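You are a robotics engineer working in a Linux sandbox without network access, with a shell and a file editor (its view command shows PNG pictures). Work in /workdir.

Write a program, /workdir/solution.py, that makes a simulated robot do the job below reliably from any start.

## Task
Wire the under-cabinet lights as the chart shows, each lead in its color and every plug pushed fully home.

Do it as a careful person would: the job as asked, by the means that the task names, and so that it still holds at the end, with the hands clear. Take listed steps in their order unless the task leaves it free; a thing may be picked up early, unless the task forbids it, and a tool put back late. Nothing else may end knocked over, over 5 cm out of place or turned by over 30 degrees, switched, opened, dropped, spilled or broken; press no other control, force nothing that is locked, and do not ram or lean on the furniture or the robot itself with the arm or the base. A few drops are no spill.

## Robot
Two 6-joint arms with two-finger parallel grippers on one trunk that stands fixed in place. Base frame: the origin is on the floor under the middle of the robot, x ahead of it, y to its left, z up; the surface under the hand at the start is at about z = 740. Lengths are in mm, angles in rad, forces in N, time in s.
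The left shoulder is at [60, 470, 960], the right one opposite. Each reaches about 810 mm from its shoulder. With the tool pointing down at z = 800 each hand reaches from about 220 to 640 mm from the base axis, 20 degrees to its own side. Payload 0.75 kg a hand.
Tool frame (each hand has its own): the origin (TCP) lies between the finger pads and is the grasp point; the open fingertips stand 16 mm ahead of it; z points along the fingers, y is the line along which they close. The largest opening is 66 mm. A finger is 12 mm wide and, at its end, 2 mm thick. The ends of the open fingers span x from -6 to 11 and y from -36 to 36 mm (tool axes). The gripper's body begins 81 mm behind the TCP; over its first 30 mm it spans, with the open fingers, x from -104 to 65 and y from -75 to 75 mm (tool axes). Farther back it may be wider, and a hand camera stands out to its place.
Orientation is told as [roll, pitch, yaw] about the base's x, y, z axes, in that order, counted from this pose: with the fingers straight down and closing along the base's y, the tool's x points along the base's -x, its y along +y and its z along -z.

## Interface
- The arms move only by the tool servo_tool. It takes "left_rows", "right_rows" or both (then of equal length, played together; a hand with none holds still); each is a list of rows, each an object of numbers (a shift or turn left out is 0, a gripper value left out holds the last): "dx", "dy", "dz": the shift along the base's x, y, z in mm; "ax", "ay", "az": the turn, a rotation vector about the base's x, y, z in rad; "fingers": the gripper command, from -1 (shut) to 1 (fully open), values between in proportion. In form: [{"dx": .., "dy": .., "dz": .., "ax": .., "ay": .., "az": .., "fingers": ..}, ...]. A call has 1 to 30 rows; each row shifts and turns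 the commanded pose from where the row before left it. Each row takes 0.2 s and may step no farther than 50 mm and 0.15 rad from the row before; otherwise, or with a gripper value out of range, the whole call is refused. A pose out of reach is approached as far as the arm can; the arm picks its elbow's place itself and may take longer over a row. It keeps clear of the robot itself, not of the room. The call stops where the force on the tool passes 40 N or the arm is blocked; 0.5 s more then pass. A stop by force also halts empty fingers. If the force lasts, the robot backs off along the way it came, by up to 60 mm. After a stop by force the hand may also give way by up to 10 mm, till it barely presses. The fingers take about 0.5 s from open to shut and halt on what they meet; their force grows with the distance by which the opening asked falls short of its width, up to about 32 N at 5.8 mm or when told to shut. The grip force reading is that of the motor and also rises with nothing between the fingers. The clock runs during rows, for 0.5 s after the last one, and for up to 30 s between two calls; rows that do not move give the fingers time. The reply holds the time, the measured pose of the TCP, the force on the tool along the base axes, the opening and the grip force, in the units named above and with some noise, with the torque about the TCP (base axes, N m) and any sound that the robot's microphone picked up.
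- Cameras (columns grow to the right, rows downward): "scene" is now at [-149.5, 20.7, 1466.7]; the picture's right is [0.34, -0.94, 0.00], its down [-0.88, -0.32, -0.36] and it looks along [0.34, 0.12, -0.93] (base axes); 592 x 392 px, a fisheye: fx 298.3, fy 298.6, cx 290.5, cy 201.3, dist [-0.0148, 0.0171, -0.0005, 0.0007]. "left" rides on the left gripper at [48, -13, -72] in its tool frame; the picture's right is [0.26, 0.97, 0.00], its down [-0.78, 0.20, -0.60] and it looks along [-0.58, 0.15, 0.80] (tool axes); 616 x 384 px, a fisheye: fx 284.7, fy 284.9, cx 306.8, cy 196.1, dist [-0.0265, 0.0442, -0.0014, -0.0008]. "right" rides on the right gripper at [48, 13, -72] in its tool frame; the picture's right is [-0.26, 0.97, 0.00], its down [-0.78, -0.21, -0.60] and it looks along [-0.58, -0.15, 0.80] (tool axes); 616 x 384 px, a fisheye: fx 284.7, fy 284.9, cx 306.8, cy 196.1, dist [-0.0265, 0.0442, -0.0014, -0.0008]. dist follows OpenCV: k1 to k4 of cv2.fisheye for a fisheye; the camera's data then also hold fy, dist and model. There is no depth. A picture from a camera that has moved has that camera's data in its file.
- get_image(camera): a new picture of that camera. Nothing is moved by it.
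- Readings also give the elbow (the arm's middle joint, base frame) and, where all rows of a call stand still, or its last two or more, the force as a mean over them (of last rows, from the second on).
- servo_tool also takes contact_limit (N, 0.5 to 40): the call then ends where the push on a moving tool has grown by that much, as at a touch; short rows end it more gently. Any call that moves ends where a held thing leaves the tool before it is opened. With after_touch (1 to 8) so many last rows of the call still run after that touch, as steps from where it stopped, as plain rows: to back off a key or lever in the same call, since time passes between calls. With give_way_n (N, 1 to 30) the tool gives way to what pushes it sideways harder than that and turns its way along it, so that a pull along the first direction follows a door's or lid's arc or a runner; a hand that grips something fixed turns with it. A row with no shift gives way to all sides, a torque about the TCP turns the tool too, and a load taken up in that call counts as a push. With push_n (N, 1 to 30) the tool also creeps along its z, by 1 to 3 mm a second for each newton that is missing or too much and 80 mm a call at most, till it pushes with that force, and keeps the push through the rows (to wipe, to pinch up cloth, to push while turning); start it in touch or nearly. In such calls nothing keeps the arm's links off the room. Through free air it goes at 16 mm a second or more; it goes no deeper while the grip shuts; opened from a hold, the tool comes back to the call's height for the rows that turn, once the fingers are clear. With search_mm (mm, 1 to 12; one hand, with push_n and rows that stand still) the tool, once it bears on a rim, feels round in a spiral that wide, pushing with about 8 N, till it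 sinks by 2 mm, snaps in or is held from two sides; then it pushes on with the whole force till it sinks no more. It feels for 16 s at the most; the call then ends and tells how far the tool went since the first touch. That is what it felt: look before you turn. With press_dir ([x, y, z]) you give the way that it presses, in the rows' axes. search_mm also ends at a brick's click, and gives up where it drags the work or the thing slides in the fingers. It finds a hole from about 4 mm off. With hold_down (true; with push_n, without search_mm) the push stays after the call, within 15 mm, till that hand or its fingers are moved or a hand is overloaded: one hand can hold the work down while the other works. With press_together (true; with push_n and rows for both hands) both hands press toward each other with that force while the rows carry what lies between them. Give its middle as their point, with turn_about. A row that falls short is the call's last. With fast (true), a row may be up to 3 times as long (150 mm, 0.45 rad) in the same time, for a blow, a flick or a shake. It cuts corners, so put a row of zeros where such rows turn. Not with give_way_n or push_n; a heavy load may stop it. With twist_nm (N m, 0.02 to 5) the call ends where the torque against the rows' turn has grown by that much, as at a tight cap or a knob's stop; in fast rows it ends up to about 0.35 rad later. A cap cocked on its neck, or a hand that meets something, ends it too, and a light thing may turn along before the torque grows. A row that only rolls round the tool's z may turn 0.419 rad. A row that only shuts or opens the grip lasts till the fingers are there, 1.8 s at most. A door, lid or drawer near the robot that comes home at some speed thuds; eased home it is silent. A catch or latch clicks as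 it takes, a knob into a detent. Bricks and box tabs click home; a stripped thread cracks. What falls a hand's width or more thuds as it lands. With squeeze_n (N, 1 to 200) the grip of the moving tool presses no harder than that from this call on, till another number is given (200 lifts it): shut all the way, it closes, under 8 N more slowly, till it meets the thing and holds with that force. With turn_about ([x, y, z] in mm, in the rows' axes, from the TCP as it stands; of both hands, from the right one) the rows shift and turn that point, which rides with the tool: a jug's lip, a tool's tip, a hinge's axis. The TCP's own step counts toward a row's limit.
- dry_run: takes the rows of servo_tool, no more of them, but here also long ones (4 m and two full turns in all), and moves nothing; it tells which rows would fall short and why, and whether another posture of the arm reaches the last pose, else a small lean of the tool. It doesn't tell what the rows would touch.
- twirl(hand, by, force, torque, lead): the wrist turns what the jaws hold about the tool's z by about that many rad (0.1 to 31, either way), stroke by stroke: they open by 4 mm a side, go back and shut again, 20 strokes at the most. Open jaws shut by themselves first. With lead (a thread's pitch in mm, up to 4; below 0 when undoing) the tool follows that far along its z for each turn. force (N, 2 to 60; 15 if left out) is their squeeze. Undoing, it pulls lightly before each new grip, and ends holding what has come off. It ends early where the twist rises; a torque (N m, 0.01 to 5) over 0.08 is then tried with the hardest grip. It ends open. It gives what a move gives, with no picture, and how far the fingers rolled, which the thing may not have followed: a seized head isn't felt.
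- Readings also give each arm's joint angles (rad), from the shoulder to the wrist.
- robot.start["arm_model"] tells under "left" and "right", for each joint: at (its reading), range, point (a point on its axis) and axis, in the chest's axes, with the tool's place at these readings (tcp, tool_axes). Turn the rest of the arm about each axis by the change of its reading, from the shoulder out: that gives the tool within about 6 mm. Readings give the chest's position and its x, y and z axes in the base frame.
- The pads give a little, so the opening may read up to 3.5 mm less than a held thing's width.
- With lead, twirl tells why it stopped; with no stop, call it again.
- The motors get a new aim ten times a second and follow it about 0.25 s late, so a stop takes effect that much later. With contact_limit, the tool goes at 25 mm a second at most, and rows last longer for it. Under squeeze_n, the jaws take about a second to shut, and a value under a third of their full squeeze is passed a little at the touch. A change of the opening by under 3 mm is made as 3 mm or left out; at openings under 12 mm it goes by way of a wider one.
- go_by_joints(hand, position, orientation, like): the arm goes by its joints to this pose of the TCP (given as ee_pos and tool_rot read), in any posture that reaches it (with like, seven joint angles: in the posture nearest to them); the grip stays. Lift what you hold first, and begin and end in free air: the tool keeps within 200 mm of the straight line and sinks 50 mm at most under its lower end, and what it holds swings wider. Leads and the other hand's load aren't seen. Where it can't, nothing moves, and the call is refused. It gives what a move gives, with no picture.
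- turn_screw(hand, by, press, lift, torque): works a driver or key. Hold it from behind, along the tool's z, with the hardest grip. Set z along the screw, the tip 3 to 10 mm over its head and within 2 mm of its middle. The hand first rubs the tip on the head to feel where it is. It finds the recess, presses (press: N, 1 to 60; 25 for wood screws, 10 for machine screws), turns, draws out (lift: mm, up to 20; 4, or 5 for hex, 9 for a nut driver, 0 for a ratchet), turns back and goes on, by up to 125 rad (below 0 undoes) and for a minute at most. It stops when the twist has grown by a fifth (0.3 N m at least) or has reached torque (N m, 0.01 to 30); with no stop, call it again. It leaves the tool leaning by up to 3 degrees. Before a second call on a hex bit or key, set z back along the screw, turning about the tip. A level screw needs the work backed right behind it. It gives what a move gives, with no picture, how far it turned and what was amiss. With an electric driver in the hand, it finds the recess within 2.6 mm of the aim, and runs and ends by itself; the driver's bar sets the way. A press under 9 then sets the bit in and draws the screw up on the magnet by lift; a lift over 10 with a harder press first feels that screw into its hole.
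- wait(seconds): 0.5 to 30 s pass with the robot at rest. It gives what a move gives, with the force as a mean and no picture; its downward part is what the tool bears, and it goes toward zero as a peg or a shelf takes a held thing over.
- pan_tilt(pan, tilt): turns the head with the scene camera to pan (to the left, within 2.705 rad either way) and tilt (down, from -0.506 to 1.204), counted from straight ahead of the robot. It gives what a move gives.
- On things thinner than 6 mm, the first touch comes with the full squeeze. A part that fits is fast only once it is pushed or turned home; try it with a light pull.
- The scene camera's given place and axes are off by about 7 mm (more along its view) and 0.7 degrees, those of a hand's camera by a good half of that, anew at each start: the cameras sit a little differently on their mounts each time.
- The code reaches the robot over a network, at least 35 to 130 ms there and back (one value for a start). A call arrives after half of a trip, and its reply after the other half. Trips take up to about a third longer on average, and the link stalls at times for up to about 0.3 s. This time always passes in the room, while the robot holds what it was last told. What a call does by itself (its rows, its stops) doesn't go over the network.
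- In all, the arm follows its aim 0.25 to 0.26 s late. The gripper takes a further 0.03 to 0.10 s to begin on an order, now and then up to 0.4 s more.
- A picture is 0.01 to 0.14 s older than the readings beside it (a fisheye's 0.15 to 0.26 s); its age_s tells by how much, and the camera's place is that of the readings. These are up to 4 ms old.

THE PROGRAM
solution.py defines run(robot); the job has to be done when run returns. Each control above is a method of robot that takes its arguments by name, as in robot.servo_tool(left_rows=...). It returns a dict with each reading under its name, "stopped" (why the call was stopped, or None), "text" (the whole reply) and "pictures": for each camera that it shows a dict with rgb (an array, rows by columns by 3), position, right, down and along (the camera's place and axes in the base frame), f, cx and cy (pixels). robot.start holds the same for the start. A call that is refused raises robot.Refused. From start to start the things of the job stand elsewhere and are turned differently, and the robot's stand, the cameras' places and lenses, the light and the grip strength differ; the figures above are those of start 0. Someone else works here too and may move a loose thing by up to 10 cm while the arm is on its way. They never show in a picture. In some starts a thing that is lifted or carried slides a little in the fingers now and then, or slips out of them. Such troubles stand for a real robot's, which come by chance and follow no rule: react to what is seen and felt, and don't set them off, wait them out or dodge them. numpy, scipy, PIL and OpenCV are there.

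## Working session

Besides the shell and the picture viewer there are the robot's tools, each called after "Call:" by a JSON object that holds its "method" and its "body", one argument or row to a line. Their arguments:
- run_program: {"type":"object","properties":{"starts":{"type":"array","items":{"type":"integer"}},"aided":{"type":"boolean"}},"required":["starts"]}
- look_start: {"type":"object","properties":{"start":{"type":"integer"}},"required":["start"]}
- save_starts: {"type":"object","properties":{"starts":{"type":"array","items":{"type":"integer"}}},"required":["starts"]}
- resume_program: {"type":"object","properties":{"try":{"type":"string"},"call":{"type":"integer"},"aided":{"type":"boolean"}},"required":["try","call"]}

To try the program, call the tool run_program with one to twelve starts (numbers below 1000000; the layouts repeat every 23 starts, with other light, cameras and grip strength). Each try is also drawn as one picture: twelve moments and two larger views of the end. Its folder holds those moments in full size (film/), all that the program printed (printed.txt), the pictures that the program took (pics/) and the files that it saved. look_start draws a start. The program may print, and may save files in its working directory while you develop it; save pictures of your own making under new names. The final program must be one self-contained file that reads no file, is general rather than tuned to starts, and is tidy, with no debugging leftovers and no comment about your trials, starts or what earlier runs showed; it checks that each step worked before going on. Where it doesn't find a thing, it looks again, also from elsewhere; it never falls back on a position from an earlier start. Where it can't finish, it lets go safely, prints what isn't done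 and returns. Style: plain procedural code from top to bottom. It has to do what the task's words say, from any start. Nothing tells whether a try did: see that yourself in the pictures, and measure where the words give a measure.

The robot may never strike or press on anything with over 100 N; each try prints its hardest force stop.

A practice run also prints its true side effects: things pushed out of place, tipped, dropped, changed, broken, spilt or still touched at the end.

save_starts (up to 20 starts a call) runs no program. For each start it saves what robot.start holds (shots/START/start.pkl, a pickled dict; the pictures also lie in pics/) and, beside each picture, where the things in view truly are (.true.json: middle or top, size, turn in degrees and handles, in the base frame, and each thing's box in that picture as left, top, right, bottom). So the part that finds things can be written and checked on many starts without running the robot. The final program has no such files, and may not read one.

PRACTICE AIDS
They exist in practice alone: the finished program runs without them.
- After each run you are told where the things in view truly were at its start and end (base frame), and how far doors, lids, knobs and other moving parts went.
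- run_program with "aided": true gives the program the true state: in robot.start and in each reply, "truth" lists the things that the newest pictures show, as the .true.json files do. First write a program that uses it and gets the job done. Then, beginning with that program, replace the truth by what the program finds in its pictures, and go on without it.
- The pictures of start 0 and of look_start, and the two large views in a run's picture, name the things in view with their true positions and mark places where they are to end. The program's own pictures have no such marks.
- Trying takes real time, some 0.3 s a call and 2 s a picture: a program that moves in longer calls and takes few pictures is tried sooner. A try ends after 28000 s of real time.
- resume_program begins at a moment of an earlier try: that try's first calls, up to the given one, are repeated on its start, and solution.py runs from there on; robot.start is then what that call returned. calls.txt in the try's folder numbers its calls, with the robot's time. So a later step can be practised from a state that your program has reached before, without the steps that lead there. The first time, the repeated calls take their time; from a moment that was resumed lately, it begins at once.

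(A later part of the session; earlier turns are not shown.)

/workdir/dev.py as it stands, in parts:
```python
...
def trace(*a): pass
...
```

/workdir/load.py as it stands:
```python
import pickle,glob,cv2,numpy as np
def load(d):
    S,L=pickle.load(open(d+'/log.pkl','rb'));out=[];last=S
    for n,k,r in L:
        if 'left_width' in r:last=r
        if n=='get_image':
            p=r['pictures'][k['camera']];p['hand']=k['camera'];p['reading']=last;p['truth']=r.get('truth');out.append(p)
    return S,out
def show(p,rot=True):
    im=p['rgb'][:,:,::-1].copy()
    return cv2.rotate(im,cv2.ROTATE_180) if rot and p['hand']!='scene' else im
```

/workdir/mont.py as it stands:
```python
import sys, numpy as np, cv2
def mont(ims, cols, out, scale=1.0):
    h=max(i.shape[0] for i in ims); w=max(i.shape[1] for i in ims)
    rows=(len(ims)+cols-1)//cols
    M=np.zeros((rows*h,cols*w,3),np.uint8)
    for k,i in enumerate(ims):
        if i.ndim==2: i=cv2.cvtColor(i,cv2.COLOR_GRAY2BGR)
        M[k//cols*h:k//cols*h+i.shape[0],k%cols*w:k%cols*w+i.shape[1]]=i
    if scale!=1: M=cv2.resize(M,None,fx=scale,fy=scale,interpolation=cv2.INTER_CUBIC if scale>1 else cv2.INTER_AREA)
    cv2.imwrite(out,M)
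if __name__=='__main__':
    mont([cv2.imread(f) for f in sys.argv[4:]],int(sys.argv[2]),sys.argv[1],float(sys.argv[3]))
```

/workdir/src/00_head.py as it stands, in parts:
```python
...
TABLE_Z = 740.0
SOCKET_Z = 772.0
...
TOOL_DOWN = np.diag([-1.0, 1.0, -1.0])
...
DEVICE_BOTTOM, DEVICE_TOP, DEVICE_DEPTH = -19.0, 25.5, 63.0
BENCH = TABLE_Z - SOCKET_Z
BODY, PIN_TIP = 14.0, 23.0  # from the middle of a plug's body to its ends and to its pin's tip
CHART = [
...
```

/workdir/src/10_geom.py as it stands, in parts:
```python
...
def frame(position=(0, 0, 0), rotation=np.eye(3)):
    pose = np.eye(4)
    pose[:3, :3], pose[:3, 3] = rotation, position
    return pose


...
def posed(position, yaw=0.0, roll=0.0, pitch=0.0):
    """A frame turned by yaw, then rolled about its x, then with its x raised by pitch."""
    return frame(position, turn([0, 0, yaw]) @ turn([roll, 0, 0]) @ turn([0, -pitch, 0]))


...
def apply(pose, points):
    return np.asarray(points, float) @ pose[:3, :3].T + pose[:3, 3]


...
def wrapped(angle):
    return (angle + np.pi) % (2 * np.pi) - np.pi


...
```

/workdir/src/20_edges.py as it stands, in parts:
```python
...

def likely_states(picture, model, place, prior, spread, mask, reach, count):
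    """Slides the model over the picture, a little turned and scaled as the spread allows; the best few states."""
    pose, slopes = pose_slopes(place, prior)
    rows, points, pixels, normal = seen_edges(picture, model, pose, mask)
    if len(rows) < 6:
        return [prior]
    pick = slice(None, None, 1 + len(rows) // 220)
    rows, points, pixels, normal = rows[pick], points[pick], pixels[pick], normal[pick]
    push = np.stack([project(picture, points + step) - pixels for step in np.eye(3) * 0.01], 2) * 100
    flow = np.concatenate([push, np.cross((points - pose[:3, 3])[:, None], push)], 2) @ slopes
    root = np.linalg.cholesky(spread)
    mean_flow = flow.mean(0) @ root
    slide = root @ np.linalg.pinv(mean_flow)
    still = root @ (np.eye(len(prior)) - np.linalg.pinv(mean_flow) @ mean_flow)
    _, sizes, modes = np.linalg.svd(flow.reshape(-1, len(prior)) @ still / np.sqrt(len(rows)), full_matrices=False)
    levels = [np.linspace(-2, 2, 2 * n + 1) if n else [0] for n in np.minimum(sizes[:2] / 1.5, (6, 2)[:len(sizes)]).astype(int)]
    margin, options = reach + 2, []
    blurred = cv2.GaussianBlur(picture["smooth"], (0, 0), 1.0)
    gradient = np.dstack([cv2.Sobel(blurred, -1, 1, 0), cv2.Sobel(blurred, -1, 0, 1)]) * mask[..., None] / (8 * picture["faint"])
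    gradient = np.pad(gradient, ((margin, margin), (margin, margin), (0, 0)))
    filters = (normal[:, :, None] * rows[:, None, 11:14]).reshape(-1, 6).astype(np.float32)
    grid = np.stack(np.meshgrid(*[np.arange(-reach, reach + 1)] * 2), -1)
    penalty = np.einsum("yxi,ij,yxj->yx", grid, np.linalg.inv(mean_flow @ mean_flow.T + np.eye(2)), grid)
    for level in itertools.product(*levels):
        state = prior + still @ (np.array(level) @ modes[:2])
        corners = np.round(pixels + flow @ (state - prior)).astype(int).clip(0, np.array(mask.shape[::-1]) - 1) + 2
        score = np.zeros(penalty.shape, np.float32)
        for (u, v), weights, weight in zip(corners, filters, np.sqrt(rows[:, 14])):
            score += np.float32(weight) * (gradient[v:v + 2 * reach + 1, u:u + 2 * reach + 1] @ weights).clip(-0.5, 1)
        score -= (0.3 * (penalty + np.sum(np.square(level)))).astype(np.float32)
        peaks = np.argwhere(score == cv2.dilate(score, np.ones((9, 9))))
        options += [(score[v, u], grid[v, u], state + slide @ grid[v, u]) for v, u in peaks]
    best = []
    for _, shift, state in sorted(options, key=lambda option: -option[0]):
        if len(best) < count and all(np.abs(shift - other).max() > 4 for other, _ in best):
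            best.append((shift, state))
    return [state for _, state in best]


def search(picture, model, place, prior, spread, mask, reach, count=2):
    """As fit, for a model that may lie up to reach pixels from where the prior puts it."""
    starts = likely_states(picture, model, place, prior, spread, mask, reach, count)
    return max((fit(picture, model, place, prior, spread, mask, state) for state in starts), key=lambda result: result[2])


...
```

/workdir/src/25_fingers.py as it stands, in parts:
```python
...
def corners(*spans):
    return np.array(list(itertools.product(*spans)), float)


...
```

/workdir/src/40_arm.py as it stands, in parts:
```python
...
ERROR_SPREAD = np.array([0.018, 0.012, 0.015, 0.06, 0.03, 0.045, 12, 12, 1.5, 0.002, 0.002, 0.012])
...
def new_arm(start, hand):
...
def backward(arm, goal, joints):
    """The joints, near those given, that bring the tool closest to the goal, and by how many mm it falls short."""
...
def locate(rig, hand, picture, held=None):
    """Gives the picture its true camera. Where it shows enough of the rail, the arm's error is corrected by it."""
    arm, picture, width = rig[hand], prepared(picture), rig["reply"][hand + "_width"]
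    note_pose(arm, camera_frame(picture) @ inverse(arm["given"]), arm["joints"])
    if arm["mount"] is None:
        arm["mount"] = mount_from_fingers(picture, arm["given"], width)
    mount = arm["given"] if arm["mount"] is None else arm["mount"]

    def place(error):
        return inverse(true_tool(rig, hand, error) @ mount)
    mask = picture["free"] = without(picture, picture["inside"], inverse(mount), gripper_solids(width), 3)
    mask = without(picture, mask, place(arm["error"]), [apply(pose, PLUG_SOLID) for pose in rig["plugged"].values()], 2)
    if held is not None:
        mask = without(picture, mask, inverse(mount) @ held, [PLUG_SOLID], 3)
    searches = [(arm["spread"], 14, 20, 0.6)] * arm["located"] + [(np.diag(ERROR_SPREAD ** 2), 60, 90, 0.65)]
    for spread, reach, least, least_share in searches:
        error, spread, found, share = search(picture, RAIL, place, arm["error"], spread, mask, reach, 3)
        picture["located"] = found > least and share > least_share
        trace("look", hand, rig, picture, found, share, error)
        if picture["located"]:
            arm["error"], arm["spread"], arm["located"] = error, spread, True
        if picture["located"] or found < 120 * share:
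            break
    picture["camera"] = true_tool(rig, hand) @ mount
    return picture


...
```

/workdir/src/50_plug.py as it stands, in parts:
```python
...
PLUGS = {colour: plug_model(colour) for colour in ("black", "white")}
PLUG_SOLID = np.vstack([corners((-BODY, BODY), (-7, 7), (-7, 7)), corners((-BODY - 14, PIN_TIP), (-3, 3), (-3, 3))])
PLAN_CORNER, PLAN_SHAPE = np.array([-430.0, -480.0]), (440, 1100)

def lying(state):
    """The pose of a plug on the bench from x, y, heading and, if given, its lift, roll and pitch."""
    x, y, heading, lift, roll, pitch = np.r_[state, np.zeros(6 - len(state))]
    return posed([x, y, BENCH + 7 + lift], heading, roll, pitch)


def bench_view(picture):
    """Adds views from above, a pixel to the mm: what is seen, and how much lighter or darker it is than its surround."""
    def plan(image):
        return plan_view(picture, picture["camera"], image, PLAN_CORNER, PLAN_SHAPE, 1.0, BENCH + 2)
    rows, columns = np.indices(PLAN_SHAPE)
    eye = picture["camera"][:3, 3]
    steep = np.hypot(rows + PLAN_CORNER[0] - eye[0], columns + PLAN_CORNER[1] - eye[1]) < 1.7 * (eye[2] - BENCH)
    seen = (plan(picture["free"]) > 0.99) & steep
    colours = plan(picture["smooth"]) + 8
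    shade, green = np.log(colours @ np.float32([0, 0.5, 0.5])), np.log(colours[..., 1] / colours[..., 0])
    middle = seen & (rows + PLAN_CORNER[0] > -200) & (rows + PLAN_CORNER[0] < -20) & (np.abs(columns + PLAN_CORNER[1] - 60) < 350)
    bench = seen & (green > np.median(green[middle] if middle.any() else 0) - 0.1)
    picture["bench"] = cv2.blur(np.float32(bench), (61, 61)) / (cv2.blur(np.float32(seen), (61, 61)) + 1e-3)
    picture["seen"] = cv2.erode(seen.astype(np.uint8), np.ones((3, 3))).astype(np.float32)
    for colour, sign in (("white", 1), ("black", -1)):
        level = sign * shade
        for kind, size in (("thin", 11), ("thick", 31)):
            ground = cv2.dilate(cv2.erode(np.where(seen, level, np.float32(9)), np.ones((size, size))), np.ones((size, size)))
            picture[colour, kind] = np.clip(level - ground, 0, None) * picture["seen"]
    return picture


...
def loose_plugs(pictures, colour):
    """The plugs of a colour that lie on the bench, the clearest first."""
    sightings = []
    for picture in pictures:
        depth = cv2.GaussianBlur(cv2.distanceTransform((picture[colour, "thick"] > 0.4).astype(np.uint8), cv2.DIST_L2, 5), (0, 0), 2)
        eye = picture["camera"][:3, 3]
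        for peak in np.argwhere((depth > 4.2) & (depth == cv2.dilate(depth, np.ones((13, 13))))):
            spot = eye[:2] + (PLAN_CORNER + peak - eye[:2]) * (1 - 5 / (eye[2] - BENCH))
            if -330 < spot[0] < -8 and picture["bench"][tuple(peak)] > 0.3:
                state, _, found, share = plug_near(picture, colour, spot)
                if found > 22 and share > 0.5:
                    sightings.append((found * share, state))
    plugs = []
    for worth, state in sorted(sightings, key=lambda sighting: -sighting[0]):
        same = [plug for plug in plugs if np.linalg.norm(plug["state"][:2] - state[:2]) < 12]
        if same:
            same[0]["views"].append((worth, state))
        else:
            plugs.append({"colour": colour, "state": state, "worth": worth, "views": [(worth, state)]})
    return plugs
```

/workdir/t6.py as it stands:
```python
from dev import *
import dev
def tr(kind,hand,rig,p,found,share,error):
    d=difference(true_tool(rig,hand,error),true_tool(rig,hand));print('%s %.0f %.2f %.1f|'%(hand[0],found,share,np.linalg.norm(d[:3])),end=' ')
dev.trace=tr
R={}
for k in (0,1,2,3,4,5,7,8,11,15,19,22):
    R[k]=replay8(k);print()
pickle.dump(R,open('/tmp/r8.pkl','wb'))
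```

View /workdir/v/a.png

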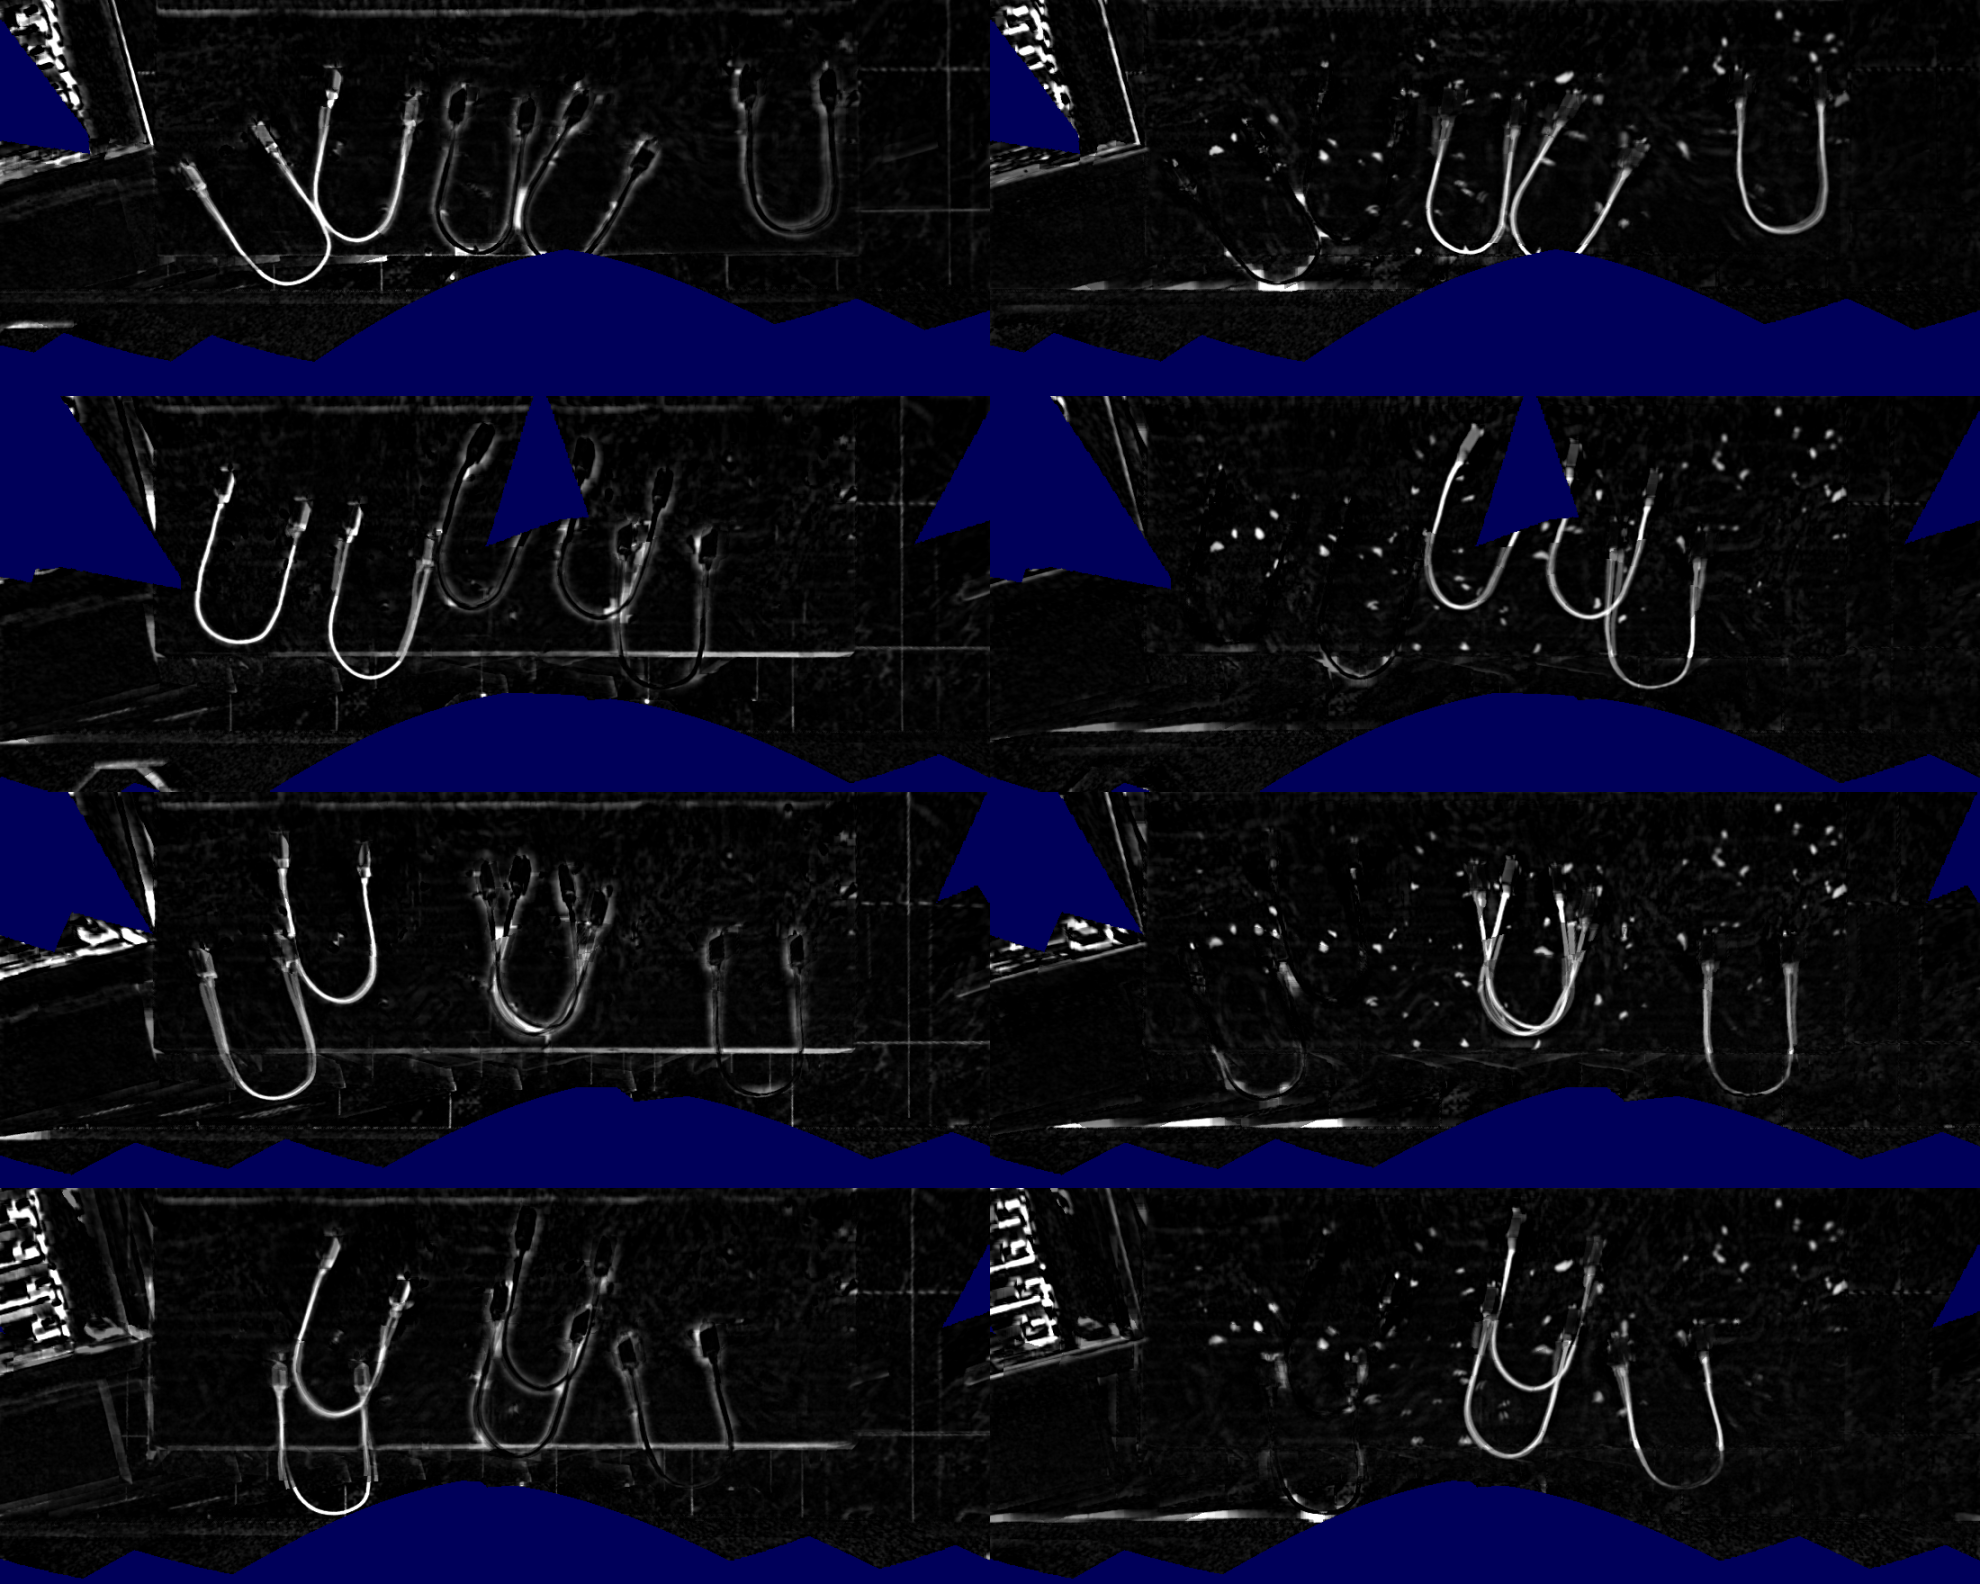

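```bash
cd /workdir; python3 - <<'E'
s=open('src/20_edges.py').read()
a=s.index("    best = []\n    for _, shift");b=s.index("def search(")
s=s[:a]+'''    best = []
    for _, state in sorted(options, key=lambda option: -option[0])[:300]:
        if len(best) < count and all(np.linalg.norm(flow @ (state - other), axis=1).mean() > 4 for other in best):
            best.append(state)
    return best


'''+s[b:]
s=s.replace("(score[v, u], grid[v, u], state + slide @ grid[v, u])","(score[v, u], state + slide @ grid[v, u])").replace("(6, 2)[:len(sizes)]","(9, 2)[:len(sizes)]").replace("sizes[:2] / 1.5","sizes[:2] / 1.3")
open('src/20_edges.py','w').write(s)
s=open('src/40_arm.py').read()
s=s.replace('''[(arm["spread"], 14, 20, 0.6)] * arm["located"] + [(np.diag(ERROR_SPREAD ** 2), 60, 90, 0.65)]''','''[(arm["spread"], 14, 2, 20)] * arm["located"] + [(np.diag(ERROR_SPREAD ** 2), 55, 8, 90)]''')
s=s.replace("for spread, reach, least, least_share in","for spread, reach, count, least in").replace("mask, reach, 3)","mask, reach, count)").replace("share > least_share","share > 0.6").replace("found < 120 * share","found <= 120 * share")
open('src/40_arm.py','w').write(s)
s=open('src/50_plug.py').read()
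a=s.index('    colours = plan(');b=s.index('    picture["seen"]')
s=s[:a]+'''    shade = np.log(plan(picture["smooth"]) @ np.float32([0, 0.5, 0.5]) + 8)
'''+s[b:]
s=s.replace('''if -330 < spot[0] < -8 and picture["bench"][tuple(peak)] > 0.3:''','''if BENCH_NEAR - 15 < spot[0] < -8 and BENCH_RIGHT - 15 < spot[1] < BENCH_LEFT + 15:''')
s=s.replace("np.array([-430.0, -480.0]), (440, 1100)","np.array([-420.0, -470.0]), (430, 1060)")
open('src/50_plug.py','w').write(s)
s=open('src/00_head.py').read()
s=s.replace("BENCH = TABLE_Z - SOCKET_Z\n","BENCH, BENCH_NEAR, BENCH_RIGHT, BENCH_LEFT = TABLE_Z - SOCKET_Z, -275.0, -330.0, 450.0\n")
open('src/00_head.py','w').write(s)
E
cat > src/55_cable.py <<'E'


# ---------------------------------------------------------------- cords

CORD_LENGTH, CORD_STEP = 330.0, 8.0
LEVELS = BENCH + 2 + 3.0 * np.arange(-5, 17)


def cord_evidence(pictures, colour):
    """For each level and each place of the plan, how much the pictures that see it show a cord there (0 to 1)."""
    shown, seen = np.full((2, len(LEVELS), *PLAN_SHAPE), 0.01, np.float32)
    for picture in pictures:
        eye = picture["camera"][:3, 3] - [*PLAN_CORNER, BENCH + 2]
        ridge = cv2.GaussianBlur(np.clip(picture[colour, "thin"] / 0.5, 0, 1), (0, 0), 1.0)
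        for index, level in enumerate(LEVELS):
            scale = 1 - (level - BENCH - 2) / eye[2]
            warp = np.array([[scale, 0, eye[1] * (1 - scale)], [0, scale, eye[0] * (1 - scale)]])
            shown[index] += cv2.warpAffine(ridge, warp, PLAN_SHAPE[::-1])
            seen[index] += cv2.warpAffine(picture["seen"], warp, PLAN_SHAPE[::-1])
    return shown / (seen + 0.02)


def follow_cord(evidence, plug):
    """The likeliest courses of the half of a cord next to a plug: their points, last headings and scores."""
    tail = apply(plug, [-BODY - 12, 0, 0])
    turns, climbs = corners(np.arange(-6, 7) * 0.06, (-1, 0, 1)).T
    begin = corners((-1.5, 0, 1.5), (-0.1, 0, 0.1))
    points = (tail + begin[:, :1] * plug[:3, 1])[:, None]
    heading = np.arctan2(-plug[1, 0], -plug[0, 0]) + begin[:, 1]
    score, bend = np.zeros((2, len(begin)))
    for _ in range(round(CORD_LENGTH / 2 / CORD_STEP)):
        course = heading[:, None] + turns
        run = np.sqrt(CORD_STEP ** 2 - (3 * climbs) ** 2)
        steps = np.stack([run * np.cos(course - turns / 2), run * np.sin(course - turns / 2), 3 * climbs + 0 * course], -1)
        gain = score[:, None] - 1.5 * turns ** 2 - 4 * (turns - bend[:, None]) ** 2 - 0.04 * np.abs(climbs)
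        for share in (0.5, 1.0):
            ends = points[:, -1:] + share * steps
            cell = np.round((ends - [*PLAN_CORNER, LEVELS[0]]) / [1, 1, 3]).astype(int).clip(0, [*np.subtract(PLAN_SHAPE, 1), len(LEVELS) - 1])
            gain += 0.5 * evidence[cell[..., 2], cell[..., 0], cell[..., 1]]
        gain -= 0.004 * np.abs(ends[..., 2] - BENCH - 2) + 0.5 * ((ends[..., 2] < BENCH) & (ends[..., 0] > BENCH_NEAR))
        order = np.argsort(-gain, axis=None)[:6000]
        keys = np.c_[cell.reshape(-1, 3)[order] // [3, 3, 2], np.floor(course.ravel()[order] / 0.15)] @ [1e9, 1e6, 1e4, 1]
        parent, choice = np.unravel_index(order[np.sort(np.unique(keys, return_index=True)[1])[:500]], gain.shape)
        points = np.concatenate([points[parent], ends[parent, choice][:, None]], 1)
        heading, bend, score = course[parent, choice], turns[choice], gain[parent, choice]
    return points, heading, score


def join_cord(first, second):
    """The best cord made of two halves: its mean score a step, and its points."""
    (points, heading, score), (other_points, other_heading, other_score) = first, second
    gap = other_points[None, :, -1] - points[:, None, -1]
    kink = wrapped(other_heading[None] + np.pi - heading[:, None])
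    cos, sin = np.cos(heading[:, None] + kink / 2), np.sin(heading[:, None] + kink / 2)
    along, across = gap[..., 0] * cos + gap[..., 1] * sin, gap[..., 1] * cos - gap[..., 0] * sin
    steps = 2 * (points.shape[1] - 1)
    total = (score[:, None] + other_score[None] - ((along + steps * CORD_STEP - CORD_LENGTH) / 10) ** 2 - (across / 3) ** 2
             - (gap[..., 2] / 6) ** 2 - (kink / (0.3 + np.abs(along) / 40)) ** 2)
    one, other = np.unravel_index(total.argmax(), total.shape)
    trace("join", None, None, along[one, other] + steps * CORD_STEP, total[one, other] / steps)
    return total[one, other] / steps, np.vstack([points[one], other_points[other][::-1]])
E
cat > t9.py <<'E'
from dev import *
import dev
R=pickle.load(open('/tmp/r8.pkl','rb'));ims=[];last=[]
dev.trace=lambda k,h,r,l,s:last.append(l)
for k,(rig,P,T) in R.items():
    P=[bench_view(p) for i,p in enumerate(P) if i not in(3,7) and p['located']];o=''
    im=np.zeros((*PLAN_SHAPE,3),np.uint8);t0=time.time()
    for c in PLUGS:
        G=loose_plugs(P,c);ev=cord_evidence(P,c);im[...,int(c=='white')]=ev[5]*255
        H=[follow_cord(ev,lying(g['state'])) for g in G];L=[]
        for i,j in itertools.combinations(range(len(G)),2):
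            s,pts=join_cord(H[i],H[j]);L.append((s,i,j,last[-1],pts))
        L.sort(key=lambda l:-l[0]);n=2 if c=='black' else 3
        for s,i,j,l,pts in L[:n+2]:
            if s>0:o+=' %d-%d %.2f(%.0f)'%(i,j,s,l)
        for s,i,j,l,pts in L[:n]: cv2.polylines(im,[np.int32(pts[:,1::-1]-PLAN_CORNER[::-1])],False,(0,0,255),1)
        o+=' |'
    print(k,o,'%.1f'%(time.time()-t0));ims.append(im[::-1,::-1][:370,100:960])
mont(ims,2,'v/a.png',.9)
E
time python3 t6.py | cut -c1-75; python3 t9.py
```

```text
l 335 0.87 5.4| l 240 0.85 1.2| l 85 0.83 1.1| l 305 0.93 0.4| r 260 0.80 1
l 288 0.90 12.0| l 266 0.83 2.7| l 168 0.91 1.7| l 280 0.94 1.4| r 332 0.91
l 318 0.78 11.5| l 212 0.76 0.4| l 21 0.63 0.9| l 242 0.87 1.0| r 324 0.86 
l 281 0.86 12.8| l 314 0.84 2.9| l 233 0.84 0.6| l 327 0.89 2.9| r 229 0.88
l 315 0.71 9.7| l 251 0.79 1.0| l 78 0.75 1.6| l 279 0.83 0.5| r 293 0.78 1
l 293 0.92 7.3| l 275 0.84 1.8| l 237 0.85 1.7| l 259 0.91 2.1| r 225 0.91 
l 287 0.87 16.4| l 241 0.86 3.3| l 55 0.71 1.0| l 258 0.93 1.2| r 337 0.89 
l 349 0.80 9.2| l 264 0.78 1.8| l 66 0.63 0.3| l 281 0.84 2.6| r 302 0.79 1
l 324 0.84 20.7| l 338 0.80 3.2| l 230 0.83 0.8| l 289 0.88 0.7| r 260 0.86
l 285 0.87 11.5| l 352 0.85 1.4| l 234 0.84 1.1| l 340 0.91 2.5| r 261 0.86
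l 333 0.80 18.8| l 215 0.77 0.8| l 39 0.68 1.2| l 244 0.87 0.7| r 329 0.87 
l 294 0.76 15.3| l 211 0.71 1.6| l 69 0.67 1.9| l 264 0.79 1.6| r 312 0.82 
0  1-3 0.80(324) 0-2 0.77(320) 1-2 0.59(360) 0-1 0.35(370) | 0-1 1.00(315) 1-2 0.73(336) 0-4 0.73(301) 3-5 0.55(323) 1-4 0.52(305) | 2.7
1  1-2 0.82(321) 0-3 0.82(321) 6-7 0.29(314) | 0-2 0.77(320) 3-4 0.69(324) 1-5 0.66(315) 3-5 0.57(351) 1-2 0.39(366) | 3.0
2  1-3 0.71(319) 0-2 0.56(316) | 0-1 0.66(316) 2-4 0.56(323) | 2.4
3  0-1 0.84(322) 2-3 0.72(322) | 4-5 0.65(317) 0-2 0.63(322) 1-3 0.62(326) 2-5 0.57(347) 0-4 0.36(301) | 2.6
4  1-3 0.72(319) 0-2 0.71(319) | 3-5 0.69(318) 0-4 0.63(327) 1-2 0.51(319) | 1.8
5  0-1 0.74(322) 2-3 0.68(323) 0-2 0.67(343) 1-3 0.50(299) | 0-1 0.72(314) 3-4 0.70(314) 2-5 0.62(322) | 2.8
7  1-2 0.81(323) 0-3 0.78(323) | 1-2 0.76(317) 0-4 0.71(323) 3-5 0.70(319) 1-3 0.21(375) | 2.7
8  1-2 0.75(319) 0-3 0.66(322) | 1-3 0.79(320) 1-5 0.74(345) 4-5 0.71(319) 0-2 0.67(326) 3-5 0.58(331) | 2.3
11  0-2 0.84(324) 1-3 0.70(320) | 3-5 0.70(322) 0-2 0.67(323) 1-4 0.60(324) 1-5 0.16(373) | 2.3
15  1-2 0.75(322) 0-3 0.72(326) | 4-5 0.83(340) 1-5 0.83(334) 3-4 0.81(323) 1-3 0.75(316) 1-4 0.63(317) | 2.2
19  0-3 0.68(322) 1-2 0.66(324) | 4-5 0.66(317) 2-3 0.58(318) 0-1 0.50(325) 2-4 0.08(376) | 2.2
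22  0-3 0.67(317) 1-2 0.63(324) 0-4 0.60(314) 3-4 0.36(319) | 4-5 0.63(318) 1-3 0.57(325) 0-2 0.48(323) | 2.2
real	0m12.647s
user	0m11.806s
sys	0m0.970s
```

```bash
cd /workdir; ls runs/009_start0 runs/009_start0/pics | head -20; head -12 runs/009_start0/calls.txt; df -h . | tail -1; du -sh runs/009_start0/*; free -g | head -2
cat > t10.py <<'E'
from dev import *
S,P=load('runs/008_start0');arm=new_arm(S,'right');q0=backward(arm,frame([260,-380,940],TOOL_DOWN),arm['joints'])[0]
for pitch in (10,20,32):
  print('pitch',pitch,'(elbow,q5)')
  for x in (280,350,420,490):
    o=''
    for y in (-380,-250,-120,-40,40,100):
        q,s=backward(arm,posed([x,y,757],0,0,np.radians(pitch))@frame([0,0,0],TOOL_DOWN),q0);o+=' %4.2f,%5.2f%s'%(q[2],q[4],'!' if s>1 else ' ')
    print(x,o)
E
python3 t10.py
```

```text
runs/009_start0:
calls.txt
film
film.png
log.pkl
pics
printed.txt
solution.py

runs/009_start0/pics:
000_left.json
000_left.png
000_right.json
000_right.png
000_scene.json
000_scene.png
005_scene.json
005_scene.png
008_right.json
008_right.png
1 3.4 s servo_tool
2 6.1 s servo_tool
3 7.5 s pan_tilt
4 7.6 s get_image
5 10.2 s servo_tool
6 11.0 s servo_tool
7 11.2 s get_image
8 13.2 s servo_tool
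9 14.0 s servo_tool
10 14.2 s get_image
11 16.3 s servo_tool
12 17.1 s servo_tool
/dev/vda        252G  2.4G   79G   3% /
4.0K	runs/009_start0/calls.txt
3.2M	runs/009_start0/film
1.5M	runs/009_start0/film.png
16M	runs/009_start0/log.pkl
6.1M	runs/009_start0/pics
8.0K	runs/009_start0/printed.txt
32K	runs/009_start0/solution.py
               total        used        free      shared  buff/cache   available
Mem:               3           0           3           0           0           3
pitch 10 (elbow,q5)
280  2.64, 0.15  2.35, 0.37  1.91, 0.62  1.57, 0.81  1.12, 1.04  0.49, 1.36!
350  2.41, 0.26  2.16, 0.44  1.74, 0.68  1.39, 0.87  0.88, 1.14  0.17, 1.50!
420  2.15, 0.39  1.93, 0.54  1.52, 0.78  1.14, 0.98  0.38, 1.38! 0.43, 1.35!
490  1.87, 0.54  1.65, 0.67  1.22, 0.92  0.73, 1.18  0.43, 1.33! 0.43, 1.32!
pitch 20 (elbow,q5)
280  2.74, 0.21  2.42, 0.33  1.97, 0.57  1.63, 0.75  1.19, 0.98  0.65, 1.24 
350  2.52, 0.13  2.25, 0.33  1.83, 0.59  1.49, 0.77  1.01, 1.02  0.03, 1.73!
420  2.28, 0.16  2.04, 0.37  1.63, 0.63  1.27, 0.83  0.68, 1.14  0.43, 1.27!
490  2.01, 0.28  1.79, 0.46  1.37, 0.72  0.96, 0.95  0.16, 1.36! 0.43, 1.23!
pitch 32 (elbow,q5)
280  2.84, 0.57! 2.49, 0.49  2.02, 0.63  1.68, 0.77  1.25, 0.96  0.75, 1.18 
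350  2.64, 0.42  2.34, 0.42  1.91, 0.58  1.57, 0.74  1.11, 0.95  0.50, 1.23!
420  2.41,-0.27  2.15, 0.36  1.74, 0.56  1.39, 0.74  0.88, 0.99  0.03, 1.46!
490  2.15,-0.16  1.92, 0.33  1.52, 0.58  1.14, 0.78  0.43, 1.13! 0.43, 1.14!
```

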